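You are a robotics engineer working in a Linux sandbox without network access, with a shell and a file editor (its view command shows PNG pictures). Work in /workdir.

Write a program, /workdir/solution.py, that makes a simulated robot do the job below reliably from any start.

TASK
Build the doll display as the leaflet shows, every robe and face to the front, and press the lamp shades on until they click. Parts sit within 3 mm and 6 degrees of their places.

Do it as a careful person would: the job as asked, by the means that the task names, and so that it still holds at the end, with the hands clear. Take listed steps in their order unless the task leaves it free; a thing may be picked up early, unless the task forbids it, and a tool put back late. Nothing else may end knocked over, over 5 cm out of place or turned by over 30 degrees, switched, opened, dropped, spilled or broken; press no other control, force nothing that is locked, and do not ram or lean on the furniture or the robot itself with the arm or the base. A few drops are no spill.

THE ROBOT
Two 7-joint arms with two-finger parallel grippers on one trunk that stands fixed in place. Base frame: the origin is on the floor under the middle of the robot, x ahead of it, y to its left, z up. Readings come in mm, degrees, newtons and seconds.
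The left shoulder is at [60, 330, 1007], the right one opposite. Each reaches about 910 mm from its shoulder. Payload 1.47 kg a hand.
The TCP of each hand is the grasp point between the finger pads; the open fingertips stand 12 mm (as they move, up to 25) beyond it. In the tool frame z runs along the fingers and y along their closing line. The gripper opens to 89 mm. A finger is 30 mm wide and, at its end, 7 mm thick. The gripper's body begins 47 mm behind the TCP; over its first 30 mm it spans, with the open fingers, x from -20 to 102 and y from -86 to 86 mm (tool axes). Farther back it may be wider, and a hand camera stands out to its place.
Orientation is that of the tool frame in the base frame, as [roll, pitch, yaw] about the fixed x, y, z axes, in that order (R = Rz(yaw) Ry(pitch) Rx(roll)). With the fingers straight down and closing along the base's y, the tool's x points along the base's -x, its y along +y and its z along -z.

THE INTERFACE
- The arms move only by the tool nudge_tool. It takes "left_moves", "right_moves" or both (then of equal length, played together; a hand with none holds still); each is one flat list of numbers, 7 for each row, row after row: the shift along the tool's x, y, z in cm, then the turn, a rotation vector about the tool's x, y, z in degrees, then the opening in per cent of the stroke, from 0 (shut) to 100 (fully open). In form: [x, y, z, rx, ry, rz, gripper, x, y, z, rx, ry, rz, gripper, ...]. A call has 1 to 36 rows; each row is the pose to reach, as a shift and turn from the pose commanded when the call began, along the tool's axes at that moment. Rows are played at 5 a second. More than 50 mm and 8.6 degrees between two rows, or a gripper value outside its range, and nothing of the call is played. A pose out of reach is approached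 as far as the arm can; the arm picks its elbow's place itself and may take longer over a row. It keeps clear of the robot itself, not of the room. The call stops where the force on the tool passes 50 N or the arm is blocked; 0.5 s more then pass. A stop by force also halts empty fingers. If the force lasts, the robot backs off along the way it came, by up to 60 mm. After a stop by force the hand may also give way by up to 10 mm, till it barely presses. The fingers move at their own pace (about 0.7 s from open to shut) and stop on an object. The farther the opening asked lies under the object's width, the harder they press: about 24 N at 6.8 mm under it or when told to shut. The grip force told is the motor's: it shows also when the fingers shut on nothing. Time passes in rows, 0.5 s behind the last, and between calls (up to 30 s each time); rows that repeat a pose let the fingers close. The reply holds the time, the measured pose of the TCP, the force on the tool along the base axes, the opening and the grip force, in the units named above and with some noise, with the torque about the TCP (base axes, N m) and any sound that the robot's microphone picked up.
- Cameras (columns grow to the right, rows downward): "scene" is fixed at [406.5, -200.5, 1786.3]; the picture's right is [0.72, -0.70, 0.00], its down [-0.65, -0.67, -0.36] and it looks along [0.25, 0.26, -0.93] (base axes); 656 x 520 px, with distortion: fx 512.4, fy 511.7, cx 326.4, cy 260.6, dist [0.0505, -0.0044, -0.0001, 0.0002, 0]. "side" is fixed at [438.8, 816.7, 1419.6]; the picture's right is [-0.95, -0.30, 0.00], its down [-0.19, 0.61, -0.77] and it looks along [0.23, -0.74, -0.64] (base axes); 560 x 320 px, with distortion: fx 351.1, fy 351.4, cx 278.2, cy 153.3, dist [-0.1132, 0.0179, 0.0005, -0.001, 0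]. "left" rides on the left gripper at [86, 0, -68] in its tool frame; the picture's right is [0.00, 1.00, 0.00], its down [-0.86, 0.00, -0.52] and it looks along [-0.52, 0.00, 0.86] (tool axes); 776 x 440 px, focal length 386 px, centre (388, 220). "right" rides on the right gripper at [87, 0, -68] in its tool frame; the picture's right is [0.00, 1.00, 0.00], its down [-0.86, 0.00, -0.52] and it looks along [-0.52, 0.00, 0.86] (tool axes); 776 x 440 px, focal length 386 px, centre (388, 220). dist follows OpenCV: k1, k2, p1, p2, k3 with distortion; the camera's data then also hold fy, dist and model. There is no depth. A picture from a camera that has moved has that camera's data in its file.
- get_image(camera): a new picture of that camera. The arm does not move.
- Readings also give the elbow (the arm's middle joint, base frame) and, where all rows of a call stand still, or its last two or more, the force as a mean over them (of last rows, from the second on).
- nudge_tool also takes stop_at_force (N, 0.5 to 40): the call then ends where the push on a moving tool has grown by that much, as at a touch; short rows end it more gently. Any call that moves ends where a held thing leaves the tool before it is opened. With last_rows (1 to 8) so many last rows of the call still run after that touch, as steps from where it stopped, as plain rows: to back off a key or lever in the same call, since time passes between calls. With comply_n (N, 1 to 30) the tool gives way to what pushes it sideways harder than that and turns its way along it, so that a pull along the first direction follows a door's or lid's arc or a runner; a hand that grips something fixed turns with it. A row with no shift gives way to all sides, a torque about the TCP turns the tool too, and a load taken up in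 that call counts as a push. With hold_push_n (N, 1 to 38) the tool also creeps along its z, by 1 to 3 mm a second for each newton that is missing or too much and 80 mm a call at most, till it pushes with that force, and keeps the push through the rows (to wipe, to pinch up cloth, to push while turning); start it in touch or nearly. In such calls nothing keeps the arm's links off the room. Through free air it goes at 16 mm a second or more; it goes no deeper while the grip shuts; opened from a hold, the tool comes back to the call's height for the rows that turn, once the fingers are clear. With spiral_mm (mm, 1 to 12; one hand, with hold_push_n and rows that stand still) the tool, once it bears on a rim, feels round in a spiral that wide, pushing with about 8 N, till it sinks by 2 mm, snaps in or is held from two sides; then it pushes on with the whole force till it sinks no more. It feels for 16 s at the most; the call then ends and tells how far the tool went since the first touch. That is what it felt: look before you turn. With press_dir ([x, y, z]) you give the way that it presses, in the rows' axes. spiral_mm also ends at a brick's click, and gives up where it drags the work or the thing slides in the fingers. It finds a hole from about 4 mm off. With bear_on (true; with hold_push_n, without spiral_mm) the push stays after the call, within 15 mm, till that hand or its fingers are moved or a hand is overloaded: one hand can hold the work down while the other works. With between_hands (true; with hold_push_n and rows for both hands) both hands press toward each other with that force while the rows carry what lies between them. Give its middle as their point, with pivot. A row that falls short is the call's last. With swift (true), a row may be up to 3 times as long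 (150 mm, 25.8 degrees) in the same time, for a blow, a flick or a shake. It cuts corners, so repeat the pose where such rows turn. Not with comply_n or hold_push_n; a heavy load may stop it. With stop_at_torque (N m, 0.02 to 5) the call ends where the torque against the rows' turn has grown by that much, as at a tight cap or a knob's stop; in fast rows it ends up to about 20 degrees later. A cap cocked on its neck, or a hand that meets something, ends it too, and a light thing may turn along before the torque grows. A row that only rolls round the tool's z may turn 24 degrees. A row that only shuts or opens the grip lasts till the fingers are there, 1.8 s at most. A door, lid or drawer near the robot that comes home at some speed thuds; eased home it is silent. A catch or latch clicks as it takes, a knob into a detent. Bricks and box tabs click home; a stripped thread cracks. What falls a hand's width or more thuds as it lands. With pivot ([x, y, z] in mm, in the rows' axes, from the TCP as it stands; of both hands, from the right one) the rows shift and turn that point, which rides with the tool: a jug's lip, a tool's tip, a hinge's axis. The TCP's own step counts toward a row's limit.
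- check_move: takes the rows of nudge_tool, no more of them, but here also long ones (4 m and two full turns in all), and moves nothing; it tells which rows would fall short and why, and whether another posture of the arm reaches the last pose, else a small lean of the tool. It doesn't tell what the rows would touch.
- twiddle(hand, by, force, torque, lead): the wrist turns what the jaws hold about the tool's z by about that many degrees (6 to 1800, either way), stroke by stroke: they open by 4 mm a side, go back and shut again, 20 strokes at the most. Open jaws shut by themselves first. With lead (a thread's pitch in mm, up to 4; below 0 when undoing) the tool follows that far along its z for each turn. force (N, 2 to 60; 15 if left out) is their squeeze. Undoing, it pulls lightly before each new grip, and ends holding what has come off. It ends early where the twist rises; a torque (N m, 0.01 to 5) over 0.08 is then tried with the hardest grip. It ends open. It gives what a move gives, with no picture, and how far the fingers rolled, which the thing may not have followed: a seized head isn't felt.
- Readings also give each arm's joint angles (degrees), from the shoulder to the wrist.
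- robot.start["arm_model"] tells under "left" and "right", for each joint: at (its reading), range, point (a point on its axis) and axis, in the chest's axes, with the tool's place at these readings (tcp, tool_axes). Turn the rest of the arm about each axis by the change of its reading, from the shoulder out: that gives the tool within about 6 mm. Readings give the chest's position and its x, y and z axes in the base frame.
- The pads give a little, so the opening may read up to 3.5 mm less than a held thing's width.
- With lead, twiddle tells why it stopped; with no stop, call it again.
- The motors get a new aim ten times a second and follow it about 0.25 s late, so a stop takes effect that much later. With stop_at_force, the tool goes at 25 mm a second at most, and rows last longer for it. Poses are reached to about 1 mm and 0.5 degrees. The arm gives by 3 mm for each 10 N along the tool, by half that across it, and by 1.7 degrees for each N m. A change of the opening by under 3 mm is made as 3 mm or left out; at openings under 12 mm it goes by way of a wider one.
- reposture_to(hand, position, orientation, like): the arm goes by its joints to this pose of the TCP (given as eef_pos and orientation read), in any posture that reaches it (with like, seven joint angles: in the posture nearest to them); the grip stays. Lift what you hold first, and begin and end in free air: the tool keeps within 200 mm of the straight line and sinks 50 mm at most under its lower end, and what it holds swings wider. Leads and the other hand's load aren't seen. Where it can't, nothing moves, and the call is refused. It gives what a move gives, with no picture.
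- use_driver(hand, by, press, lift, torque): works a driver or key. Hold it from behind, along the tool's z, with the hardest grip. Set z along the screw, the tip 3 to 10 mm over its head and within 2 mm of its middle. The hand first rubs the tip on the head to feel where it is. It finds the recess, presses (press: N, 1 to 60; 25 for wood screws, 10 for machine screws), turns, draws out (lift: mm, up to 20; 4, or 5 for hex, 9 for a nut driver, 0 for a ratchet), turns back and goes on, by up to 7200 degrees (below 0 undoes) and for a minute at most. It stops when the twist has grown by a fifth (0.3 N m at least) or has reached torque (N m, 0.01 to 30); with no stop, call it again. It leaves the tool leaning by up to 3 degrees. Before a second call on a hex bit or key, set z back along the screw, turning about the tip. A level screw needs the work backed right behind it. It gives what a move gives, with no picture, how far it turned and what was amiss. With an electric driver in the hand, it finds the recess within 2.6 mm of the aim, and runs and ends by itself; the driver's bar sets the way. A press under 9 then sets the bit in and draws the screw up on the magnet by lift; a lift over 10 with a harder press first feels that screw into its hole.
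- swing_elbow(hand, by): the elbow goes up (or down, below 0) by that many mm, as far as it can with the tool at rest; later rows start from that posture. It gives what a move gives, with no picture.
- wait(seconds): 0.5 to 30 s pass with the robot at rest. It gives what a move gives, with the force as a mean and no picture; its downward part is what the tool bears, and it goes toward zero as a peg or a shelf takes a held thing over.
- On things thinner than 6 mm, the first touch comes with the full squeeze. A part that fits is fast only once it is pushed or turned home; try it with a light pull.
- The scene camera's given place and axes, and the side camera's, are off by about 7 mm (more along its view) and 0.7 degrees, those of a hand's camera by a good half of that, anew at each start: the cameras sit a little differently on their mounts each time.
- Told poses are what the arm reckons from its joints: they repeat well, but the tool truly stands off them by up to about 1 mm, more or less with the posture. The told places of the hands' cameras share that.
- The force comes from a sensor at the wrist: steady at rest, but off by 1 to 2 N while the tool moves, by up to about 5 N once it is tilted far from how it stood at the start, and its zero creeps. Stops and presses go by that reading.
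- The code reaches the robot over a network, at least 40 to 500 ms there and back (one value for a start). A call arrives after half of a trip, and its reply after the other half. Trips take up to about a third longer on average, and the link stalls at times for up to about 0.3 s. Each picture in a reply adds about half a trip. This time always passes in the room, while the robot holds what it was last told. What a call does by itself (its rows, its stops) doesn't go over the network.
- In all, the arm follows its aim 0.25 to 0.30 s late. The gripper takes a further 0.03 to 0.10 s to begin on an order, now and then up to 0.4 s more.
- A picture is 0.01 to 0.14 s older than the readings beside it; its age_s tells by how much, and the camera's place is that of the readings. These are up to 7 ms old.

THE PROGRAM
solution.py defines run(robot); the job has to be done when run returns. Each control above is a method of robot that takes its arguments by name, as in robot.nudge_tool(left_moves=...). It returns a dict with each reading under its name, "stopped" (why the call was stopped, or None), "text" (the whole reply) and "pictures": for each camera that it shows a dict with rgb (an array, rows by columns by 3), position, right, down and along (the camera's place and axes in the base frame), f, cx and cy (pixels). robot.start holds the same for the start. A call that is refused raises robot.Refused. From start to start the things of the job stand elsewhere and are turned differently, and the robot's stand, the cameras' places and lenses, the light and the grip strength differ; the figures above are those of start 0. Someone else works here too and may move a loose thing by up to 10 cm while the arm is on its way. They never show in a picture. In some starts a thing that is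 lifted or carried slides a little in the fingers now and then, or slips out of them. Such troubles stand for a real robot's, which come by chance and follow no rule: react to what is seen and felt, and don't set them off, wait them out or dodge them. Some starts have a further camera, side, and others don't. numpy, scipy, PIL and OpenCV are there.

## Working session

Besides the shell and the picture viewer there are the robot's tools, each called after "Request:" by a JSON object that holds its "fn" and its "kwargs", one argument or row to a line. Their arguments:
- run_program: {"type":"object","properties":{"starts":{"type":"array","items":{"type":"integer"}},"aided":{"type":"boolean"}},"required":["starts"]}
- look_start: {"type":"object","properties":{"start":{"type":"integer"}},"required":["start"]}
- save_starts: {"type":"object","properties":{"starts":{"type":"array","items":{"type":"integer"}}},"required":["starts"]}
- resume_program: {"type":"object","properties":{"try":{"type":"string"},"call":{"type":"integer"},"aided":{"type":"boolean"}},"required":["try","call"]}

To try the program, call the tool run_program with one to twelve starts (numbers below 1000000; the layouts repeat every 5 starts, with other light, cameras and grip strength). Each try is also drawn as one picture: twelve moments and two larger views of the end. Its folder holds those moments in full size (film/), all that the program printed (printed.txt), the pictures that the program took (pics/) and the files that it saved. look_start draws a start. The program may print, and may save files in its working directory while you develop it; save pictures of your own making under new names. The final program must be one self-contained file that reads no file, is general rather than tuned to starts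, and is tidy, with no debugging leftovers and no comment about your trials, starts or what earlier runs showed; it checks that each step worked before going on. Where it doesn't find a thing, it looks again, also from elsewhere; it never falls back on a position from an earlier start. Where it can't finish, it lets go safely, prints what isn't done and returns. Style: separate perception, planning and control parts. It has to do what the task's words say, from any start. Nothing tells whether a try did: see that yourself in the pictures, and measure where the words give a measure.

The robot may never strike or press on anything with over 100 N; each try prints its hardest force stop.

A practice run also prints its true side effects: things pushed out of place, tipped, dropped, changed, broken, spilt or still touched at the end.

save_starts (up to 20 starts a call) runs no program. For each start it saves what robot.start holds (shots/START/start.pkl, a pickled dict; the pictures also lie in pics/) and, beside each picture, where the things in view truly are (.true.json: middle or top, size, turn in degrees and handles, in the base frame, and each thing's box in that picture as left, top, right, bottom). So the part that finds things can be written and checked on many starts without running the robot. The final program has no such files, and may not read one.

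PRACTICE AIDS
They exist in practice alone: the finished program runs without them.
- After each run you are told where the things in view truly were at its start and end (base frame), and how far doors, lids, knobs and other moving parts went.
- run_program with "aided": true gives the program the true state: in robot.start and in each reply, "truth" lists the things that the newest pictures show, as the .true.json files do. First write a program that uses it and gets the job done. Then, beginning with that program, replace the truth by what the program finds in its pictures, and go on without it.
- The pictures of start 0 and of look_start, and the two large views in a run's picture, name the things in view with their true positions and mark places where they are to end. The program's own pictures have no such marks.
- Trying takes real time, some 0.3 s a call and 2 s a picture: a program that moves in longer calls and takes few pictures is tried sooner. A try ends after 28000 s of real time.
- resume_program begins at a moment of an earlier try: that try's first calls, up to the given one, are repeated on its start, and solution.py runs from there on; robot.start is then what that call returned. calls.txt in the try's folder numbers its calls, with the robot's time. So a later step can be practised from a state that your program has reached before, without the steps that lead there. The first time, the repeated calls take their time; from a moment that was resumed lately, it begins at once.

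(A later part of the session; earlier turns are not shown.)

```bash
cd /workdir && cat src/0_head.py src/2_kit.py src/4_scene.py
```

```text
"""Builds the doll display of the leaflet with two arms and their hand cameras.

Lengths are in mm and angles in degrees. A thing's frame has its origin under its middle, x to its back,
y to the left as seen from the front, and z up.
"""
import itertools
from dataclasses import dataclass
from functools import cached_property, lru_cache

import cv2
import numpy as np
from scipy.ndimage import gaussian_filter1d, maximum_filter1d
from scipy.spatial import ConvexHull
from scipy.spatial.transform import Rotation

# ------------------------------------------------------------------------------------------------ geometry

UP = np.array([0., 0., 1.])


def unit(v):
    v = np.asarray(v, float)
    return v / np.maximum(np.linalg.norm(v, axis=-1, keepdims=True), 1e-9)


def wrap(angle, period=360.):
    return (angle + period / 2) % period - period / 2


def rotation(axes, *angles):
    """Rotation matrices for angles (numbers or arrays) about the named axes, as scipy names them."""
    return Rotation.from_euler(axes, np.stack(np.broadcast_arrays(*angles), axis=-1), degrees=True).as_matrix()


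class Pose:
    """A place and a rotation. a @ b chains two poses; a(points) maps points."""

    def __init__(self, p=(0, 0, 0), R=None):
        self.p = np.array(p, float)
        self.R = np.eye(3) if R is None else np.array(R, float)

    @staticmethod
    def upright(p, yaw=0.):
        return Pose(p, rotation('xyz', 0, 0, yaw))

    def __matmul__(self, other):
        return Pose(self(other.p), self.R @ other.R)

    def __call__(self, points):
        return np.asarray(points, float) @ self.R.T + self.p

    def inverse(self):
        return Pose(-self.R.T @ self.p, self.R.T)

    def shifted(self, by):
        return Pose(self.p + by, self.R)

    def turned(self, rotvec, about):
        """This pose after a turn (a rotation vector in the outer axes) about a point."""
        turn = Rotation.from_rotvec(np.array(rotvec, float), degrees=True).as_matrix()
        return Pose(about + turn @ (self.p - about), turn @ self.R)

    def turn_to(self, other):
        return Rotation.from_matrix(other.R @ self.R.T).as_rotvec(degrees=True)

    def toward(self, other, share):
        return self.turned(share * self.turn_to(other), self.p).shifted(share * (other.p - self.p))

    @property
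    def yaw(self):
        return np.degrees(np.arctan2(self.R[1, 0] - self.R[0, 1], self.R[0, 0] + self.R[1, 1]))

    @property
    def tilt(self):
        return np.degrees(np.arccos(np.clip(self.R[2, 2], -1, 1)))


# ------------------------------------------------------------------------------------------------ the kit

TABLE = 740.
SPINS = 40  # steps in which a turn about a thing's axis is planned


def peg(radius, z, at, tone=unit([0, 1, 0.3])):
    return lathe([(radius, z), (radius, z + 8), (radius - 0.9, z + 11)], 'wood', tone, at, 16)


def dais_shape():
    solids = [box((-80, 80), (-150, 150), (1, 19.6), 'black', DARK), box((-76, -12), (-95, 95), (19, 20.1), 'red', None)]
    solids += [peg(3.85, 19.7, (-46, y)) for y in (-60, 0, 60)] + [peg(4.9, 20, (26, y), LIGHT) for y in (-75, 75)]
    marks = [frame((-76, -12), (-95, 95), 20.1, RED)]
    marks += [frame((64.9, 71.1), (y - 43.2, y + 43.2), 19.6, DARK) for y in (-90, 0, 90)]
    marks += [frame((-59.45, -32.55), (y - 13.45, y + 13.45), 19.6, ANY) for y in (-122, 122)]
    return Shape(solids, marks)


def step_shape():
    return Shape([box((-27.8, 27.8), (-134.8, 134.8), (0.5, 39.8), 'red', RED)] + [peg(3.7, 39.8, (0, y)) for y in (-42, 42)],
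                 [Mark(ring(4.5, 39.8, (0, y), 16), UP, DARK) for y in (-110, 110)])


def body_shape(paint, radius, height, top, collar):
    """A dome with a hole on top; collar gives the latitude and the spread of each of the robe's V-shaped edges."""
    waist, rise = height / 4, 0.75 * height
    profile = [(0.92 * radius, 0), (0.97 * radius, 0.04 * height), (0.992 * radius, 0.12 * height)]
    profile += arc(radius, waist, 1.025 * rise, 0, int(np.degrees(np.arccos(4.2 / radius))))
    marks = [motif(radius, waist, rise, [(0, low), (wide, 70), (wide - 4.5, 77)], side * unit([0, 1, 1]))
             for (low, wide), side in zip(collar, (1, -1, 1))]

    def white(points):
        longitude = np.degrees(np.abs(np.arctan2(points[:, 1], -points[:, 0])))
        latitude = np.degrees(np.arcsin(np.clip((points[:, 2] - waist) / rise, -1, 1)))
        low, wide = collar[0]
        return (longitude < wide * np.minimum(1, (latitude - low) / (70 - low))) | ((longitude < 22) & (np.abs(latitude + 5) < 13))

    return Shape([lathe(profile, paint)], marks + [Mark(ring(4.15, top, count=20), UP, DARK)], white)


def head_shape(headgear, marks):
    hairline = [(0, -70), (45, -58), (70, -32), (75.6, -10), (72.1, 6), (62, 24), (40, 40.8), (20, 47), (0, 49.5)]

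    def white(points):
        radius = np.hypot(points[:, 0], points[:, 1])
        longitude, latitude = np.degrees([np.arctan2(points[:, 1], -points[:, 0]), np.arctan2(points[:, 2] - 27, radius)])
        return (np.hypot(longitude / 74, (latitude + 11) / 59.5) < 1) & (radius > 4.5)

    return Shape([lathe(arc(12.6, 27, 12.6), 'black'), lathe([(2.6, 0), (4, 3), (4, 16)], 'wood', count=16), *headgear],
                 [motif(12.6, 27, 12.6, hairline, LIGHT), *marks], white)


def bare_head_shape():
    return head_shape([lathe(arc(4.7, 42, 4.7), 'black', DARK, count=16)], [Mark(ring(4.25, 44.5, count=20), UP, LIGHT)])


def hatted_head_shape():
    return head_shape([lathe([(8, 38), (4.06, 47)], 'black', DARK, count=20), box((5.4, 7), (-3.15, 3.15), (41, 62.4), 'black', DARK)],
                      [Mark(ring(4.06, 47, count=24), UP, LIGHT), frame((5.4, 7), (-3.15, 3.15), 62.4, LIGHT)])


def crowned_head_shape():
    star = ring(1, 49.9, count=24)
    star[:, :2] *= np.resize([11.75, 10.25, 8.8, 10.25], 25)[:, None]
    return head_shape([lathe([(5, 39), (11.4, 49.9)], 'gold', None, count=6)], [Mark(star, UP, unit([1, 0.8, 0]))])


def stem_shape():
    return Shape([lathe([(2.8, 0), (4.2, 3), (4.2, 12)], 'black', count=16),
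                  lathe([(11.85, 12), (11.85, 15.3), (5.8, 18)], 'black', DARK),
                  lathe([(5.8, 18), (5.8, 55)], 'black', count=24),
                  lathe([(5.8, 55), (9.85, 60.4), (9.85, 62.6)], 'black'),
                  lathe([(2.8, 62.6), (2.8, 69.6), (2.3, 72.1)], 'gold', unit([1, 0.7, -0.5]), count=16)])


def shade_shape():
    profile = [(9.6, 0), (14, 4), (15.8, 8), (17.1, 12), (17.4, 16.5), (17.45, 21), (16.3, 25), (13.6, 29.5), (12.6, 33)]
    return Shape([lathe(profile, 'white'), lathe([(11.45, 33), (11.45, 35.2)], 'black')])


def leaf_shape():
    panel = [(-39.3, 3.2), (39.3, 3.2), (39.3, 151.8), (-39.3, 151.8), (-39.3, 3.2)]
    marks = [Mark([(2.8 * side, y, z) for y, z in panel[::side]], [side, 0, 0], unit([1, 0.6, -0.3])) for side in (-1, 1)]
    return Shape([box((-2.8, 2.8), (-42.5, 42.5), (0, 155), 'gold', DARK)], marks)


def tree_shape(paint, tone):
    """A pot and a crown, on which the blossoms or fruits lie in a golden spiral."""
    turns = rotation('ZY', 107 - 137.5 * np.arange(20), np.degrees(np.arccos(0.91 - 0.0435 * np.arange(20))))
    marks = [Mark(turn[:, 2] * [19.9, 19.9, 22.1] + 46 * UP + ring(2.2, 0, count=10) @ turn.T, turn[:, 2], unit(tone))
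             for turn in turns]
    return Shape([box((-13, 13), (-13, 13), (0, 21.3), 'wood'), lathe([(2.5, 21.3), (2.5, 34)], 'black', count=12),
                  lathe([(2.5, 31), (16.7, 38.2)] + arc(18.45, 46.2, 22.45, 0), paint)], marks)


def block_shape(x, y, height):
    return Shape([box((-x, x), (-y, y), (0, height), 'wood')], [frame((-x, x), (-y, y), height, LIGHT)])


@dataclass(frozen=True, eq=False)
class Kind:
    """What is known of a sort of thing."""
    shape: Shape
    symmetry: int = 1          # so many turns about its axis serve alike
    width: float = 0           # between the pads
    girth: float = 0           # what the open fingers have to pass
    bites: tuple = ()          # height on its axis, corner of the pad (1: the camera's side), distance from the pad's edges
    sides: tuple = (1, 0, 0)   # every nth of the hand's spins suits its sides, from which on, and what any other costs
    tilt: float = 45           # the hand's lean that shows it best
    entry: float = 0           # how far it slides into or onto its seat
    keyed: bool = False        # whether its seat takes it only when turned right
    play: tuple = (0.1, 0.1)   # how far it may lean where it stands, about its x and y
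    holes: tuple = ()          # of a holder: where things stand in it


def body_kind(paint, large):
    if large:
        shape = body_shape(paint, 25.9, 47, 46.35, [(35.9, 49.5), (47.6, 31.5), (53, 22.6)])
        return Kind(shape, width=50.5, girth=52, bites=((11.75, -1, 6.7),), entry=11)
    shape = body_shape(paint, 21.9, 40, 39, [(29.8, 57), (43.1, 36.5), (49.8, 26.2)])
    return Kind(shape, width=43, girth=44, bites=((10, -1, 5.5),), entry=11)


def head_kind(shape):
    return Kind(shape, width=24.5, girth=26, bites=((27, -1, 6),), sides=(5, 0, 4), entry=15)


def tree_kind(paint, tone):
    return Kind(tree_shape(paint, tone), 4, 37.2, 42, ((46, -1, 12),), tilt=40, entry=8, keyed=True)


BARE_HEAD = head_kind(bare_head_shape())
STEP = Kind(step_shape(), 2, 56, 58, ((24, -1, 12),), (20, 10, np.inf), entry=11, keyed=True)
STEM = Kind(stem_shape(), SPINS, 12, 24, ((40, 1, 5),), tilt=40, entry=12)
SHADE = Kind(shade_shape(), SPINS, 34.4, 35, ((18.5, -1, 10),), entry=9.5)
LEAF = Kind(leaf_shape(), 2, 85.5, 86, ((143, -1, 7), (149, -1, 4)), (20, 0, np.inf), 35, 12, True, (0.5, 4))

# The things that parts stand on or in; they stay where they are. A holder's holes come in the order in which it is packed.
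FIXTURES = {
    'dais': Kind(dais_shape()),
    'rack': Kind(block_shape(52.5, 68.6, 22), holes=tuple(
        Pose((0, y, 6), rotation('xyz', 0, lean, 90)) for y, lean in ((-38.6, -3), (51.1, 3), (6.1, 3)))),
    'head block': Kind(block_shape(45, 75, 24), holes=tuple(
        Pose((x, y, 8.4)) for x, y in ((-26, -28), (-26, 28), (26, 56), (26, 0), (26, -56)))),
    'stem block': Kind(block_shape(25, 55, 22), holes=(Pose((0, -28, 10)), Pose((0, 28, 10)))),
}

# The leaflet's steps in their order: the part, its kind, its holder, what it goes on, and where.
LEAFLET = [
    ('step', STEP, None, 'dais', (26, 0, 20)),
    ('blue body', body_kind('blue', True), None, 'step', (0, 42, 40)),
    ('purple body', body_kind('purple', True), None, 'step', (0, -42, 40)),
    ('hatted head', head_kind(hatted_head_shape()), 'head block', 'blue body', (0, 0, 31)),
    ('crowned head', head_kind(crowned_head_shape()), 'head block', 'purple body', (0, 0, 31)),
    ('right stem', STEM, 'stem block', 'step', (0, -110, 28)),
    ('left stem', STEM, 'stem block', 'step', (0, 110, 28)),
    ('left shade', SHADE, None, 'left stem', (0, 0, 62.6)),
    ('right shade', SHADE, None, 'right stem', (0, 0, 62.6)),
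    ('right leaf', LEAF, 'rack', 'dais', (68, -90, 8)),
    ('left leaf', LEAF, 'rack', 'dais', (68, 90, 8)),
    ('middle leaf', LEAF, 'rack', 'dais', (68, 0, 8)),
    ('pink body', body_kind('pink', False), None, 'dais', (-46, 60, 20)),
    ('yellow body', body_kind('yellow', False), None, 'dais', (-46, 0, 20)),
    ('green body', body_kind('green', False), None, 'dais', (-46, -60, 20)),
    ('left bare head', BARE_HEAD, 'head block', 'pink body', (0, 0, 24)),
    ('middle bare head', BARE_HEAD, 'head block', 'yellow body', (0, 0, 24)),
    ('right bare head', BARE_HEAD, 'head block', 'green body', (0, 0, 24)),
    ('green tree', tree_kind('green', (1, 0, -0.3)), None, 'dais', (-46, 122, 12)),
    ('pink tree', tree_kind('pink', (0, 1, 0.7)), None, 'dais', (-46, -122, 12)),
]


# ------------------------------------------------------------------------------------------------ the hand

def fingertip(width):
    """How far beyond the TCP the fingers end at an opening."""
    return np.sqrt(55 ** 2 - (width / 2 - 8.93) ** 2) - 29.76


def slab(half, y, root, end, round_off):
    """A layer of a finger, with rounded corners at its end."""
    corner = [(half - round_off * (1 - np.cos(a)), end - round_off * (1 - np.sin(a))) for a in np.radians([0, 30, 60, 90])]
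    return Solid([(side * x, face, z) for x, z in corner + [(half, root)] for side in (-1, 1) for face in y], 'black', DARK)


@lru_cache(200)
def fingers_shape(width):
    """Both fingers in the tool frame: pad, plate, bar and knuckle."""
    tip, solids = fingertip(width), []
    for side in (-1, 1):
        def layer(inner, outer):
            return side * (width / 2 + inner), side * (width / 2 + outer)
        solids += [slab(14.7, layer(0, 1.8), tip - 40, tip - 0.9, 2.8), slab(15.85, layer(1.8, 6.9), tip - 38, tip, 3.2),
                   slab(7.7, layer(6.9, 13.9), tip - 40, tip - 8.5, 4), box((-19, 19), layer(2, 24), (tip - 56, tip - 35), 'black', None)]
    return Shape(solids)


@lru_cache(200)
def hand_cloud(width, whole=True):
    """Points all over the whole hand, or only its fingers, in the tool frame."""
    def tapered(*levels):
        return Solid([(i * x, j * y, z) for x, y, z in levels for i in (-1, 1) for j in (-1, 1)])
    fingers = fingers_shape(width).solids
    bulk = [tapered((20, width / 2 + 25, fingertip(width) - 45), (22, width / 2 + 44, -62), (22, width / 2 + 44, -76)),
            tapered((23, 54, -45), (40, 46, -150)), box((-56, -30), (-18, 18), (-119, -79)),
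            box((20, 109), (-17, 17), (-100, -63)), lathe([(44, -150), (44, -280)], count=12)] if whole else []
    return np.concatenate([solid.points for solid in fingers + bulk] + [solid.surface(6)[0] for solid in fingers]
                          + [solid.surface(14)[0] for solid in bulk]).astype(np.float32)


def leaning(heading, tilt):
    """The hand's rotation with its fingers tilted from straight down toward a heading, the camera on the upper side."""
    return rotation('ZY', heading, -np.asarray(tilt)) @ np.diag([1., -1, -1])
class Thing:
    """A thing in the room. Its pose is kept relative to its base: a thing that bears it, an arm, or None for the floor."""

    def __init__(self, name, kind, holder=None, support=None, seat=None):
        self.name, self.kind, self.shape = name, kind, kind.shape
        self.holder, self.support, self.seat = holder, support, seat
        self.base, self.local, self.seated = None, None, False

    @property
    def known(self):
        return self.local is not None and (not isinstance(self.base, Thing) or self.base.known)

    @property
    def held(self):
        return self.base is not None and not isinstance(self.base, Thing)

    @property
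    def pose(self):
        return self.local if self.base is None else self.base.pose @ self.local

    @property
    def root(self):
        return self.base.root if isinstance(self.base, Thing) else self

    @property
    def home(self):
        """Where the leaflet wants it. It faces halfway between its support's front and the display's."""
        base, front = self.support.pose, self.support.root.pose.yaw
        return Pose.upright(base(self.seat), front + wrap(base.yaw - front) / 2 * (self.support.kind.symmetry == 1))

    @property
    def turn(self):
        """How far it is turned from the leaflet's way."""
        return 0 if self.kind.symmetry == SPINS else wrap(self.pose.yaw - self.home.yaw, 360 / self.kind.symmetry)

    def put(self, pose, base):
        self.base, self.local, self.seated = base, pose if base is None else base.pose.inverse() @ pose, False

    def seat_near(self, pose):
        """The nearest place at which it could stand properly on its base."""
        if self.base is None:
            return np.array([*pose.p[:2], TABLE])
        seats = [self.seat] if self.base is self.support else [hole.p for hole in self.base.kind.holes]
        return min(self.base.pose(seats), key=lambda seat: np.linalg.norm(seat - pose.p))

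    def seen_at(self, pose):
        """Takes a measured pose. If it stands properly its height is known, and what bears it must have moved along."""
        self.put(pose, self.base)
        if self.held or pose.tilt > 3 + max(self.kind.play):
            return
        off = pose.p - self.seat_near(pose)
        if abs(off[2]) > 3.5 or np.hypot(*off[:2]) > 8:
            return
        pose = Pose(pose.p, pose.R) if max(self.kind.play) > 1 else Pose.upright(pose.p, pose.yaw)
        if self.base:
            period = 360 / self.kind.symmetry
            turn = wrap(pose.yaw - self.base.pose.yaw, period)
            if self.base is self.support:
                pose = pose @ Pose.upright((0, 0, 0), self.base.pose.yaw + turn - pose.yaw)
            root = self.root
            root.local = root.local.shifted(off * (1, 1, 0)).turned(turn * (self.kind is STEP) * UP, pose.p)
        self.put(pose.shifted(-off[2] * UP), self.base)
        self.seated = True

    def rests_on(self, other):
        return isinstance(self.base, Thing) and (self.base is other or self.base.rests_on(other))


class Scene:
    """Where the things are, as far as the pictures have shown."""
    SURE = 0.6  # the share of its edges that a thing has to show

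    def __init__(self):
        self.things = {name: Thing(name, kind) for name, kind in FIXTURES.items()}
        holes = {name: iter(kind.holes) for name, kind in FIXTURES.items()}
        for name, kind, holder, support, seat in LEAFLET:
            thing = self.things[name] = Thing(name, kind, self.things.get(holder), self.things[support], seat)
            if holder:
                thing.base, thing.local = thing.holder, next(holes[holder])
        self.dais, self.parts = self.things['dais'], [self.things[name] for name, *_ in LEAFLET]

    def bodies(self, without=None, bearing=True):
        """The shapes and poses of the known things, less one of them and, unless bearing, what it bears."""
        return [(thing.shape, thing.pose) for thing in self.things.values()
                if thing.known and thing is not without and (bearing or not thing.rests_on(without))]

    def held_by(self, arm):
        return next((thing for thing in self.parts if thing.base is arm), None)

    def load(self, thing, pose=Pose()):
        """A thing's shape and those of all that it bears, each with its pose."""
        return [(thing.shape, pose)] + [body for other in self.things.values() if other.base is thing and other.local
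                                        for body in self.load(other, pose @ other.local)]

    @staticmethod
    def best_views(shape, pose, views, count=4):
        """The nearest views that have a shape at this pose in sight."""
        middle = pose(shape.centre)
        views = [view for view in views if view.shows(middle, -0.7 * shape.radius if shape.radius > 45 else 5)]
        return sorted(views, key=lambda view: np.linalg.norm(view.camera.p - middle))[:count]

    def fit(self, thing, shape, guess, views, reach=3., rise=1., play=None):
        """A pose near a guess: within about reach sideways, rise upward and play in lean."""
        turn = min(10., np.degrees(reach / shape.radius))
        if guess.tilt > 20:
            return Fit(shape, guess, views, [reach] * 3 + [turn, turn, 3 * turn], self.bodies(thing), guess.R)
        slack = [reach, reach, rise, *(play or thing.kind.play), turn]
        return Fit(shape, guess, views, slack, self.bodies(thing), guess.R, (0, 0, 0))

    def accept(self, thing, fit):
        sure = fit.score > self.SURE and fit.count >= 20
        if sure:
            thing.seen_at(fit.pose)
        return sure

    def track(self, thing, views, **slack):
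        """Corrects a thing's pose by the views; tells whether they show it there."""
        return self.accept(thing, self.fit(thing, thing.shape, thing.pose, views, **slack))

    def track_held(self, thing, view):
        """The same for a thing in the fingers."""
        height = thing.pose.inverse()(view.tool.p + 8 * view.tool.R[:, 2])[2]
        lean = 4 if thing.shape.radius < 45 else 1
        slack = [2.5, 1, 2.5, lean, 1.5 * lean, lean]
        return self.accept(thing, Fit(thing.shape, thing.pose, [view], slack, (), view.tool.R, (0, 0, height)))

    def respin(self, thing, views):
        """Finds out anew which way a small thing faces."""
        if thing.shape.marks and thing.shape.radius < 45:
            thing.seen_at(best_spin(thing.shape, thing.pose, views, self.bodies(thing)))

    def merit(self, thing, shape, pose, reach, views):
        """How well the views agree with a shape near a guess (0 to 1), and the pose at which they do."""
        views = self.best_views(shape, pose, views)
        if not views:
            return 0, pose
        pose = self.fit(thing, shape, pose, views, reach).pose
        if shape.marks and shape.radius < 45:
            pose = best_spin(shape, pose, views[:3], self.bodies(thing))
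        fit = self.fit(thing, shape, pose, views, reach / 3)
        return fit.score * min(1., fit.count / 30), fit.pose

    def guesses(self, thing, shape, last, views):
        """Groups of (pose, base) at which a thing may be, each with how far it may be off; the likelier groups first."""
        if last:
            yield [last], 2.5
        known, rough = self.bodies(thing), 4 + shape.radius / 15
        if thing.holder and thing.holder.known:
            taken = [other.pose.p for other in self.parts if other.known and other.base is thing.holder]
            holes = [thing.holder.pose @ hole for hole in thing.holder.kind.holes]
            yield [(hole, thing.holder) for hole in holes if all(np.linalg.norm(p - hole.p) > 15 for p in taken)], 2.5
        if not thing.holder:
            turns = (0, 180) if thing.support is None else (0,)
            yield [(pose @ Pose.upright((0, 0, 0), turn), None) for pose in propose(shape, views, known, TABLE, False) for turn in turns], rough
        if thing.support:
            yield [(pose, None) for pose in propose(shape, views, known, TABLE, True)], rough

    def find(self, thing, views):
        """Looks for a thing where it was, then all over the views; tells whether it was found."""
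        load = self.load(thing)
        shape = assembly(load) if len(load) > 1 else thing.shape
        last, thing.local = (thing.pose, thing.base) if thing.known else None, None
        found = [(self.SURE, None, None)]
        for group, reach in self.guesses(thing, shape, last, views):
            found += [(*self.merit(thing, shape, pose, reach, views), base) for pose, base in group]
            merit, pose, base = max(found, key=lambda entry: entry[0])
            if merit > 0.7:
                break
        if pose:
            thing.base = base
            thing.seen_at(pose)
        elif last:
            thing.put(*last)
        return pose is not None
```

```bash
cd /workdir && cat src/5_plan.py dev/dbg.py
```

```text
# ------------------------------------------------------------------------------------------------ planning

OPEN = 88.8
CRUISE = TABLE + 250  # a hand at this height is clear of all things


class Chain:
    """Kinematics of one arm, from the model that the robot tells."""
    REACH = 644
    EASE = np.array([0.15, 0.15, 0.7, 0.0, 1.0, 0.1, 0.25])
    SEED = np.radians([0, 20, 0, 110, 0, 30, 0])

    def __init__(self, start, hand):
        model = start['arm_model'][hand]
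        chest, axes = np.array(start['chest position']), np.array(start['chest axes']).T
        self.at = np.radians(model['at'])
        self.points = np.array(model['point']) @ axes.T + chest
        self.axes = unit(np.array(model['axis']) @ axes.T)
        self.tool = Pose(axes @ np.array(model['tcp']) + chest,
                         Rotation.from_matrix(axes @ np.array(model['tool_axes']).T).as_matrix())
        self.low, self.high = np.radians(model['range']).T
        self.low[3] = np.radians(28)
        self.cross = [np.cross(np.eye(3), axis) for axis in self.axes]

    def forward(self, q):
        """The tool's pose, and each joint's point and axis, at joint angles q (radians)."""
        R, t, points, axes = np.eye(3), np.zeros(3), [], []
        for point, axis, cross, angle in zip(self.points, self.axes, self.cross, q - self.at):
            points.append(R @ point + t)
            axes.append(R @ axis)
            turn = np.eye(3) + np.sin(angle) * cross + (1 - np.cos(angle)) * cross @ cross
            R, t = R @ turn, R @ (point - turn @ point) + t
        return Pose(t, R) @ self.tool, np.array(points), np.array(axes)

    def linearise(self, q, goal):
        """By how much the tool misses a goal (a degree counts as 5 mm), and how the joints move it."""
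        tool, points, axes = self.forward(q)
        return np.r_[goal.p - tool.p, 5 * tool.turn_to(goal)], np.r_[np.cross(axes, tool.p - points).T, np.degrees(5) * axes.T]

    def agility(self, q):
        """How readily the tool moves in its most sluggish direction, in mm for a radian."""
        return np.linalg.svd(self.linearise(q, self.tool)[1], compute_uv=False)[-1]

    def strain(self, q):
        """Residuals that grow with an awkward posture, and their slopes."""
        margin = np.radians([25, 20, 25, 14, 25, 20, 25])
        over = np.maximum(q - self.high + margin, 0) + np.minimum(q - self.low - margin, 0)
        return np.r_[self.EASE * q, 6 * over], np.r_[np.diag(self.EASE), np.diag(6. * (over != 0))]

    def stretch(self, p, R):
        """The least distance from the shoulder to the wrist that tool poses allow."""
        x, y, z = np.einsum('...ji,...j->i...', R, self.points[0] - p)
        return np.hypot(np.hypot(x, y) - 76, z + 247)

    def solve(self, goal):
        """The least awkward posture for a tool pose, or None."""
        if self.stretch(goal.p, goal.R) > self.REACH:
            return None
        q = self.SEED
        for _ in range(50):
            miss, slopes = self.linearise(q, goal)
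            strain, bend = self.strain(q)
            damping = (0.3 + 2 * np.linalg.norm(miss)) * np.eye(7)
            step = np.linalg.solve(slopes.T @ slopes + bend.T @ bend + damping, slopes.T @ miss - bend.T @ strain)
            size = np.abs(step).max()
            q = np.clip(q + step * min(1, 0.25 / size), self.low, self.high)
            if size < 2e-3:
                break
        return q if np.linalg.norm(miss) < 1 else None

    def follow(self, q, goal):
        """The posture in which the arm arrives when rows lead its tool straight to a goal; None if it doesn't."""
        if q is None:
            return None
        start = self.forward(q)[0]
        steps = int(np.linalg.norm(self.linearise(q, goal)[0]) / 20) + 2
        for share in np.minimum(np.arange(1, steps + 3) / steps, 1):
            miss, slopes = self.linearise(q, start.toward(goal, share))
            q = q + slopes.T @ np.linalg.solve(slopes @ slopes.T + 4 * np.eye(6), miss)
            if np.any(q < self.low) or np.any(q > self.high - 0.1):
                return None
        return q if np.linalg.norm(miss) < 1 else None


class Terrain:
    """How high the things stand, as maps that leave more and more room round them."""
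    CELL, CORNER, SIZE = 1.5, np.array([330, -720]), np.array([440, 980])
    MARGINS = (0, 1, 2, 4, 8)  # cells

    def __init__(self, bodies):
        heights = np.full(self.SIZE, TABLE, np.float32)
        for shape, pose in bodies:
            for solid in shape.solids:
                patch = tuple(slice(along.min() - 1, along.max() + 2) for along in self.cells(pose(solid.points)))
                x, y = np.mgrid[patch] * self.CELL + self.CORNER[:, None, None]
                enter, leave = solid.crossing(pose.inverse()(np.dstack([x, y, 0 * x])), pose.R[2], 0.75)
                heights[patch] = np.maximum(heights[patch], np.where(enter < leave, leave - 0.75, 0))
        self.maps = [cv2.dilate(heights, cv2.getStructuringElement(cv2.MORPH_ELLIPSE, (2 * m + 1,) * 2)) for m in self.MARGINS]

    def cells(self, points):
        cells = np.clip(np.rint((points[..., :2] - self.CORNER) / self.CELL).astype(np.int32), 1, self.SIZE - 2)
        return cells[..., 0], cells[..., 1]

    def room(self, clouds):
        """How many of the margins each cloud of points keeps. Its lowest points may come close to what is under them."""
        cells, z = self.cells(clouds), clouds[..., 2]
        allowance = 0.3 + 0.4 * (z - z.min(-1, keepdims=True))
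        return sum(np.all(z - np.minimum(allowance, 0.3 + margin * self.CELL) > heights[cells], axis=-1)
                   for margin, heights in zip(self.MARGINS, self.maps))

    def lift(self, clouds):
        """How far each cloud of points has to rise to be well clear."""
        return np.max(self.maps[-1][self.cells(clouds)] + 12 - clouds[..., 2], axis=-1)


def gape(kind):
    """The opening at which the fingers come to a thing and leave it."""
    return min(OPEN, kind.girth + 9)


@lru_cache(None)
def grips_for(kind):
    """The tool's poses in a thing's frame, at spin zero."""
    return [Pose(height * UP, leaning(0, tilt)) @ Pose((corner * (inset - 15), 0, inset + 1 - fingertip(kind.width)))
            for height, corner, inset in kind.bites for tilt in range(-45, 70, 5)]


@dataclass
class Transfer:
    """An arm, its posture and its tool's pose in the thing's frame as it grips, and where the thing is to go."""
    arm: object
    posture: np.ndarray
    grip: Pose
    base: object
    local: Pose

    @property
    def target(self):
        return self.local if self.base is None else self.base.pose @ self.local


class Planner:
    """Chooses grips, resting places and ways through the air."""
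    ROOM_MERIT = np.array([-np.inf, 0, 3, 5, 6, 6.5])

    def __init__(self, scene, arms):
        self.scene, self.arms = scene, arms

    def rate(self, kind, pose, grips, terrain):
        """How well each arm could hold a thing at a pose, by arm, spin and grip."""
        spins = pose.R @ rotation('xyz', 0, 0, np.arange(SPINS) * 360 / SPINS)
        R = spins[:, None] @ np.array([grip.R for grip in grips])
        p = pose.p + np.array([grip.p for grip in grips]) @ spins.transpose(0, 2, 1)
        stretch = np.array([arm.chain.stretch(p, R) for arm in self.arms])
        tilt, heading = np.degrees(np.arcsin(R[..., 2, 0].clip(-1, 1))), np.arctan2(R[..., 0, 1], -R[..., 1, 1])
        merit = -np.abs(tilt - kind.tilt) / 8 - heading ** 2 / 2 - np.maximum(stretch - 590, 0) / 15
        merit[(stretch > Chain.REACH - 4) | (np.abs(R[..., 2, 1]) > 0.3)] = -np.inf
        usable = np.isfinite(merit).any(0)
        cloud = np.r_[hand_cloud(gape(kind)), hand_cloud(kind.width, False)]
        if usable.any():
            clouds = cloud @ R[usable].transpose(0, 2, 1).astype(np.float32) + p[usable, None].astype(np.float32)
            merit[:, usable] += self.ROOM_MERIT[terrain.room(clouds)]
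        return merit

    @staticmethod
    def clear(chain, q, terrain):
        """Whether the wrist and the forearm keep off the things."""
        _, points, axes = chain.forward(q)
        back = axes[4] * np.sign(axes[4] @ (points[3] - points[5]))
        centres = points[5] + np.arange(0, 250, 30)[:, None] * back
        return terrain.room((centres[:, None] + 55 * FACINGS).reshape(-1, 3)) > 1

    def posture(self, chain, start, end, terrain):
        """The posture at one tool pose from which the arm gets on best to another, with a cost; (inf, None) without any."""
        first, last = chain.solve(start), chain.solve(end)
        if first is None or last is None or not (self.clear(chain, first, terrain) and self.clear(chain, last, terrain)):
            return np.inf, None
        options = [(6, first)]
        for pair in (first, chain.follow(first, end)), (chain.follow(last, start), last):
            if all(q is not None and self.clear(chain, q, terrain) for q in pair):
                options.append((max(0, 65 - min(map(chain.agility, pair))) / 8, pair[0]))
        return min(options, key=lambda option: option[0])

    def destinations(self, thing, terrain):
        """Groups of places for a thing, as (base, pose, cost of each turn about its axis): its home, then places to regrip it."""
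        turns, kind, home = np.abs(wrap(np.arange(SPINS), SPINS)), thing.kind, thing.home
        right = np.arange(SPINS) % (SPINS // kind.symmetry) == 0
        yield [(thing.support, home, np.where(right, 0, np.inf))]
        places = [] if kind.keyed else [(thing.support, home, 0.5 * turns)]
        if thing.holder:
            taken = [other.pose.p for other in self.scene.parts if other.known and other is not thing]
            for hole in (thing.holder.pose @ hole for hole in thing.holder.kind.holes):
                if all(np.linalg.norm(p - hole.p) > 15 for p in taken):
                    costs = np.where(right, 0, np.inf) if kind.keyed else 0.5 * turns
                    places.append((thing.holder, Pose.upright(hole.p, hole.yaw if kind.keyed else home.yaw), costs))
        else:
            spots = [Pose.upright((x, y, TABLE), home.yaw) for x in range(560, 760, 30) for y in range(-420, 520, 30)]
            footprint = np.r_[thing.shape.spots[0], thing.shape.spots[0] + 25 * thing.shape.spots[1]] * (1, 1, 0) + 12.5 * UP
            spots = [spot for spot in spots if terrain.lift(spot(footprint)) < 0]
            spots.sort(key=lambda spot: np.hypot(2 * (spot.p[0] - 580), spot.p[1] - (home.p[1] + thing.pose.p[1]) / 2))
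            places += [(None, spot, 0.5 * turns) for spot in spots[:9:3]]
        yield places

    def transfer(self, thing):
        """The best way to bring a thing home or, where that can't be done in one go, nearer to it; None if there is none."""
        kind, terrain = thing.kind, Terrain(self.scene.bodies(thing, bearing=False))
        grips = [thing.local.inverse()] if thing.held else grips_for(kind)
        if thing.held:
            take = np.full((len(self.arms), SPINS, 1), -np.inf)
            take[self.arms.index(thing.base), 0] = 0
        else:
            take = self.rate(kind, thing.pose, grips, terrain)
            every, first, cost = kind.sides
            take[:, np.arange(SPINS) % every != first] -= cost
        for places in filter(None, self.destinations(thing, terrain)):
            gives = [self.rate(kind, pose, grips, terrain) for _, pose, _ in places]
            merit = np.array([[take + np.roll(give, -turn, axis=1) - cost for turn, cost in enumerate(costs)]
                              for give, (_, _, costs) in zip(gives, places)])
            best, found = -np.inf, None
            for index in np.argsort(-merit, axis=None)[:40]:
                if merit.flat[index] <= best:
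                    break
                place, turn, arm, spin, grip = np.unravel_index(index, merit.shape)
                (base, pose, _), arm = places[place], self.arms[arm]
                grip = Pose.upright((0, 0, 0), spin * 360 / SPINS) @ grips[grip]
                target = pose @ Pose.upright((0, 0, 0), turn * 360 / SPINS)
                cost, posture = self.posture(arm.chain, (target if thing.held else thing.pose) @ grip, target @ grip, terrain)
                if merit.flat[index] - cost > best:
                    best = merit.flat[index] - cost
                    found = Transfer(arm, posture, grip, base, base.pose.inverse() @ target if base else target)
            if found:
                return found
        return None

    def routes(self, arm, goal):
        """Ways over the things to a tool pose, or to as near above it as is clear; low and short ways first."""
        held = self.scene.held_by(arm)
        terrain, cloud = Terrain(self.scene.bodies(held, bearing=False)), hand_cloud(round(arm.width))
        if held:
            cloud = np.concatenate([cloud] + [pose(points) for shape, pose in self.scene.load(held, held.local)
                                              for points in (shape.points[::3], shape.spots[0])])
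        start, routes = arm.pose, []
        detours = [(x, y) for x in (580, 650) for y in range(-250, 450, 130)] if held else []
        for via in [(start.p[:2] + goal.p[:2]) / 2] + detours:
            corners = np.array([start.p[:2], via, goal.p[:2]])
            along = np.r_[0, np.cumsum(np.linalg.norm(np.diff(corners, axis=0), axis=1) + 1e-3)]
            shares = np.linspace(0, 1, 2 + int(max(along[-1] / 22, np.linalg.norm(start.turn_to(goal)) / 5)))
            poses = [start.toward(goal, share) for share in shares]
            for pose, share in zip(poses, shares):
                pose.p[:2] = [np.interp(share * along[-1], along, coordinate) for coordinate in corners.T]
            z = maximum_filter1d([pose.p[2] + terrain.lift(pose(cloud)) for pose in poses], 3)
            z[0], z[-1] = max(z[0], start.p[2]), max(z[-1], goal.p[2])
            z = np.maximum(np.minimum(np.maximum.accumulate(z), np.maximum.accumulate(z[::-1])[::-1]), np.linspace(z[0], z[-1], len(z)))
            routes.append((z.mean() + 0.15 * along[-1], [Pose((*pose.p[:2], height), pose.R) for pose, height in zip(poses, z)]))
        return [route for _, route in sorted(routes, key=lambda entry: entry[0])[:3]]

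    def aloft(self, arm, pose, spare=15):
        """A tool pose over the given one that is clear of everything and leaves some of the reach to spare."""
        held = self.scene.held_by(arm)
        pose = Pose((*pose.p[:2], max(pose.p[2], CRUISE + (held.shape.height if held else 0))), pose.R)
        for _ in range(30):
            if arm.chain.stretch(pose.p, pose.R) > Chain.REACH - spare:
                pose = pose.shifted(10 * unit((arm.chain.points[0] - pose.p) * (1, 1, 0)))
        return pose


# ======================= dev hooks =======================
import pickle, time, traceback, sys, os
np.set_printoptions(precision=1,suppress=True,linewidth=200)
_LOG=open('log.txt','w',buffering=1); _T0=time.time(); _ST=dict(n=0,t=0,calls=0,truth=None)
def log(*a): print('[%4d %4.0f c%d]'%(time.time()-_T0,_ST['t'],_ST['calls']),*a,file=_LOG)
_print=print
def print(*a,**k):
    _print(*a,**k)
    if 'file' not in k: log('PRINT',*a)
def ht(R): return '(%d,%d)'%(round(np.degrees(np.arctan2(R[0,1],-R[1,1]))),round(np.degrees(np.arcsin(R[2,0]))))
def eul(R): return Rotation.from_matrix(R).as_euler('xyz',degrees=True)
class Spy:
    def __init__(s,r): s.r=r; s.start=r.start; s.Refused=r.Refused
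    def __getattr__(s,n):
        def f(**k):
            _ST['calls']+=1
            try: r=getattr(s.r,n)(**k)
            except s.Refused as e: log('REFUSED',n,str(e)[:150]); raise
            _ST['t']=r.get('time',_ST['t'])
            if n=='get_image': _ST['truth']=r.get('truth')
            o={a:b for a,b in k.items() if not a.endswith('moves')}
            if n=='check_move' and 'every row is in reach' not in r['text']: log('   check:',r['text'][:300].replace('\n',' | '))
            if n=='reposture_to' and _ST['b'].scene.held_by(_ST['b'].arms[k['hand']=='right']): log('   SWING WITH LOAD')
            if n=='reposture_to' and VERBOSE: log('   repo',np.array(r[k['hand']+'_eef_pos']),np.array(k['like']).astype(int),np.array(r[k['hand']+'_joint angles']).astype(int))
            if n=='nudge_tool':
                h='left' if 'left_moves' in k else 'right'
                extra=[l.replace('the force on the tool changed by as much as was asked','FORCE').replace('; the commanded pose is now the measured one','') for l in r['text'].split('\n') if not l.startswith(('left_','right_','time','chest','truth')) and 'joints allow' not in l]
                if 'press_dir' in o: o.pop('press_dir')
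                if 'hold_push_n' in o or o.get('stop_at_force',0) not in (0,3,15) or r['stopped'] or VERBOSE: log('   nudge',h[0],len(k[h+'_moves'])//7,o,np.array(r[h+'_eef_pos']),'F',np.array(r[h+'_contact_force']),np.array(r[h+'_joint angles']).astype(int) if VERBOSE else '','w%.1f'%r[h+'_width'],' | '.join(extra)[:330])
                elif any('ound' in l for l in extra): log('   sound',extra)
            return r
        return f
VERBOSE=False
def _wrap(cls,name,after):
    old=getattr(cls,name)
    def new(*a,**k):
        r=old(*a,**k); after(r,*a,**k); return r
    setattr(cls,name,new)
def _looked(v,arm):
    _ST['n']+=1; v.n=_ST['n']; v.picture['n']=v.n
    sc=_ST['b'].scene
    st={n:(t.pose.p,t.pose.R,getattr(t.base,'name',getattr(t.base,'hand',None))) for n,t in sc.things.items() if t.known}
    pickle.dump(dict(pic=v.picture,tool=(v.tool.p,v.tool.R),mount=(arm.mount.p,arm.mount.R),w=v.width,hand=arm.hand,state=st,truth=_ST['truth']),open('v%03d.pkl'%v.n,'wb'))
    log('  look',v.n,arm.hand[0],arm.pose.p,ht(arm.pose.R),'w%.1f'%arm.width,'ag%d'%arm.chain.agility(arm.joints))
_wrap(Arm,'look',_looked)
def _true(thing,pose):
    T=_ST['truth']
    if isinstance(T,dict): T=T.get('things')
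    if not T: return ''
    key={'hatted':'hatted','crowned':'crowned'}.get(thing.name.split()[0],thing.name.split()[-1])
    c=pose(thing.shape.centre); L=[t for t in T if key in t['name']]
    if not L: return ''
    t=min(L,key=lambda t:np.linalg.norm(np.array(t['centre'])-c))
    if np.linalg.norm(np.array(t['centre'])-c)>25: return ''
    return 'TRUE d%s foot %g yaw %g tilt %g'%(np.array(t['centre'][:2])-c[:2],t['foot_top_z'][0],wrap(t['yaw']+90),t['tilt'])
_acc=Scene.accept
def _accept(s,thing,fit):
    before=thing.pose; r=_acc(s,thing,fit); d=before.inverse()@fit.pose
    ns=[v.picture.get('n') for _,v in fit.sights]
    log('  fit',thing.name,'held' if thing.held else '',ns,'OK' if r else 'FAIL','%.2f/%d'%(fit.score,fit.count),'d',fit.pose.p-before.p,eul(d.R),'at',fit.pose.p,eul(fit.pose.R),_true(thing,fit.pose))
    pickle.dump((thing.name,ns,fit.pose.p,fit.pose.R,fit.score),_FITS); _FITS.flush()
    return r
_FITS=open('fits.pkl','wb')
Scene.accept=_accept
_wrap(Scene,'find',lambda r,s,t,v:log('  find',t.name,r,*((t.pose.p,eul(t.pose.R)) if r else ())))
_wrap(Planner,'transfer',lambda r,s,t:(t.held and r and r.base is t.support) or log('  plan',t.name,*((r.arm.hand,ht((t.pose@r.grip).R),ht((r.target@r.grip).R),getattr(r.base,'name',None),r.target.p,round(r.target.yaw,1),'grip',r.grip.p,eul(r.grip.R)) if r else ['NONE'])))
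_wrap(Builder,'release',lambda r,s,a,t:log('  PLACED',t.name,'seated',t.seated,'turn %.1f'%t.turn))
_wrap(Arm,'set_fingers',lambda r,a,o:log('   fingers',o,'w%.1f'%a.width,a.pose.p,'F',a.force))
_wrap(Builder,'calibrate',lambda r,s,a:(pickle.dump((a.mount.p,a.mount.R),open('mount_%s.pkl'%a.hand,'wb')),log('  mount',a.mount.p,eul(a.mount.R))))
_ins=Builder.insert
def _insert(s,arm,thing,goal):
    log('  insert',thing.name,'goal',goal.p)
    try: return _ins(s,arm,thing,goal)
    finally: log('  inserted, tool-goal',arm.pose.p-goal.p,'F',arm.force)
Builder.insert=_insert
_fp=Builder.fit_part
def _fit_part(s,thing):
    if ONLY and not any(o in thing.name for o in ONLY): return True
    log('=====',thing.name); _save(s); return _fp(s,thing)
Builder.fit_part=_fit_part
ONLY=[]; RESUME=None
def _save(b):
    S=dict(things={n:(getattr(t.base,'name',getattr(t.base,'hand',None)),t.local and (t.local.p,t.local.R),{k:v for k,v in vars(t).items() if isinstance(v,(bool,int,np.bool_))}) for n,t in b.scene.things.items()},
           arms=[((a.mount.p,a.mount.R),a.opening) for a in b.arms],start=_ST['start'])
    pickle.dump(S,open('state_c%d.pkl'%_ST['calls'],'wb'))
def _load(spy):
    import glob
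    S=pickle.load(open(glob.glob('/workdir/runs/%s*/state_c%d.pkl'%RESUME)[0],'rb')); now=spy.start; spy.start=_ST['start']=S['start']
    b=Builder(spy); _ST['calls']=RESUME[1]; now=spy.r.wait(seconds=.5); _ST['calls']+=1
    for a,(m,o) in zip(b.arms,S['arms']):
        a.note(now); a.mount=Pose(*m); a.opening=o; pickle.dump(m,open('mount_%s.pkl'%a.hand,'wb'))
    for n,(base,loc,v) in S['things'].items():
        t=b.scene.things[n]; t.base={**b.scene.things,'left':b.arms[0],'right':b.arms[1]}.get(base); t.local=loc and Pose(*loc); vars(t).update(v)
    b.begin=lambda:None
    return b
MAIN=lambda b:b.build()
def run(robot):
    _ST['start']=robot.start
    b=_ST['b']=_load(Spy(robot)) if RESUME else Builder(Spy(robot))
    try: MAIN(b)
    except Exception: print(traceback.format_exc()[-900:])
    log('END')
```

Request:
{"fn": "run_program", "kwargs": {
  "starts": [1],
  "aided": true
}}

```text
start 1: the program ran to its end; ended at 768 s after 594 calls; force stops 0; side effects: doll head1 is still touched; picture: runs/015_start1/film.png
truly, at the start (base frame, mm): black dais middle [729.0, 48.0, 755.0], turned -88.0 degrees; red step middle [563.0, 41.0, 765.0], turned -97.0 degrees; gold screen leaf middle [702.0, 354.0, 823.0], turned 4.0 degrees; gold screen leaf middle [705.0, 309.0, 823.0], turned 4.0 degrees; gold screen leaf middle [709.0, 256.0, 823.0], turned 4.0 degrees; blue doll body middle [822.0, -155.0, 763.0], turned -72.0 degrees; tall-hatted doll head middle [694.0, -243.0, 779.0], turned -94.0 degrees; purple doll body middle [614.0, -245.0, 763.0], turned -119.0 degrees; crowned doll head middle [691.0, -187.0, 773.0], turned -76.0 degrees; pink doll body middle [814.0, -265.0, 760.0], turned -77.0 degrees; bare doll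 head middle [748.0, -268.0, 771.0], turned -103.0 degrees; yellow doll body middle [558.0, -162.0, 760.0], turned -117.0 degrees; bare doll head middle [741.0, -156.0, 771.0], turned -67.0 degrees; green doll body middle [624.0, -327.0, 760.0], turned -97.0 degrees; bare doll head middle [745.0, -212.0, 771.0], turned -85.0 degrees; black lamp stem middle [568.0, 281.0, 785.0], turned -109.0 degrees
truly, at the end (base frame, mm): black dais middle [729.0, 48.0, 755.0], turned -87.0 degrees; red step middle [755.0, 50.0, 785.0], turned -87.0 degrees; gold screen leaf middle [702.0, 355.0, 823.0], turned 4.0 degrees; gold screen leaf middle [705.0, 310.0, 823.0], turned 4.0 degrees; gold screen leaf middle [710.0, 253.0, 823.0], turned 4.0 degrees; blue doll body middle [754.0, 92.0, 823.0], turned -87.0 degrees; tall-hatted doll head middle [754.0, 92.0, 863.0], turned -88.0 degrees; purple doll body middle [758.0, 8.0, 823.0], turned -87.0 degrees; crowned doll head middle [443.0, -401.0, 1060.0], turned -111.0 degrees; pink doll body middle [814.0, -265.0, 760.0], turned -77.0 degrees; bare doll head middle [749.0, -269.0, 771.0], turned -102.0 degrees; yellow doll body middle [558.0, -162.0, 760.0], turned -117.0 degrees; bare doll head middle [742.0, -158.0, 771.0], turned -66.0 degrees; green doll body middle [624.0, -327.0, 760.0], turned -97.0 degrees; bare doll head middle [745.0, -213.0, 771.0], turned -84.0 degrees; black lamp stem middle [568.0, 281.0, 785.0], turned -109.0 degrees
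crowned head: it didn't go in
crowned head: it can't be made out in the fingers
crowned head: it can't be made out in the fingers
crowned head: it can't be made out in the fingers
Not done: crowned head
```

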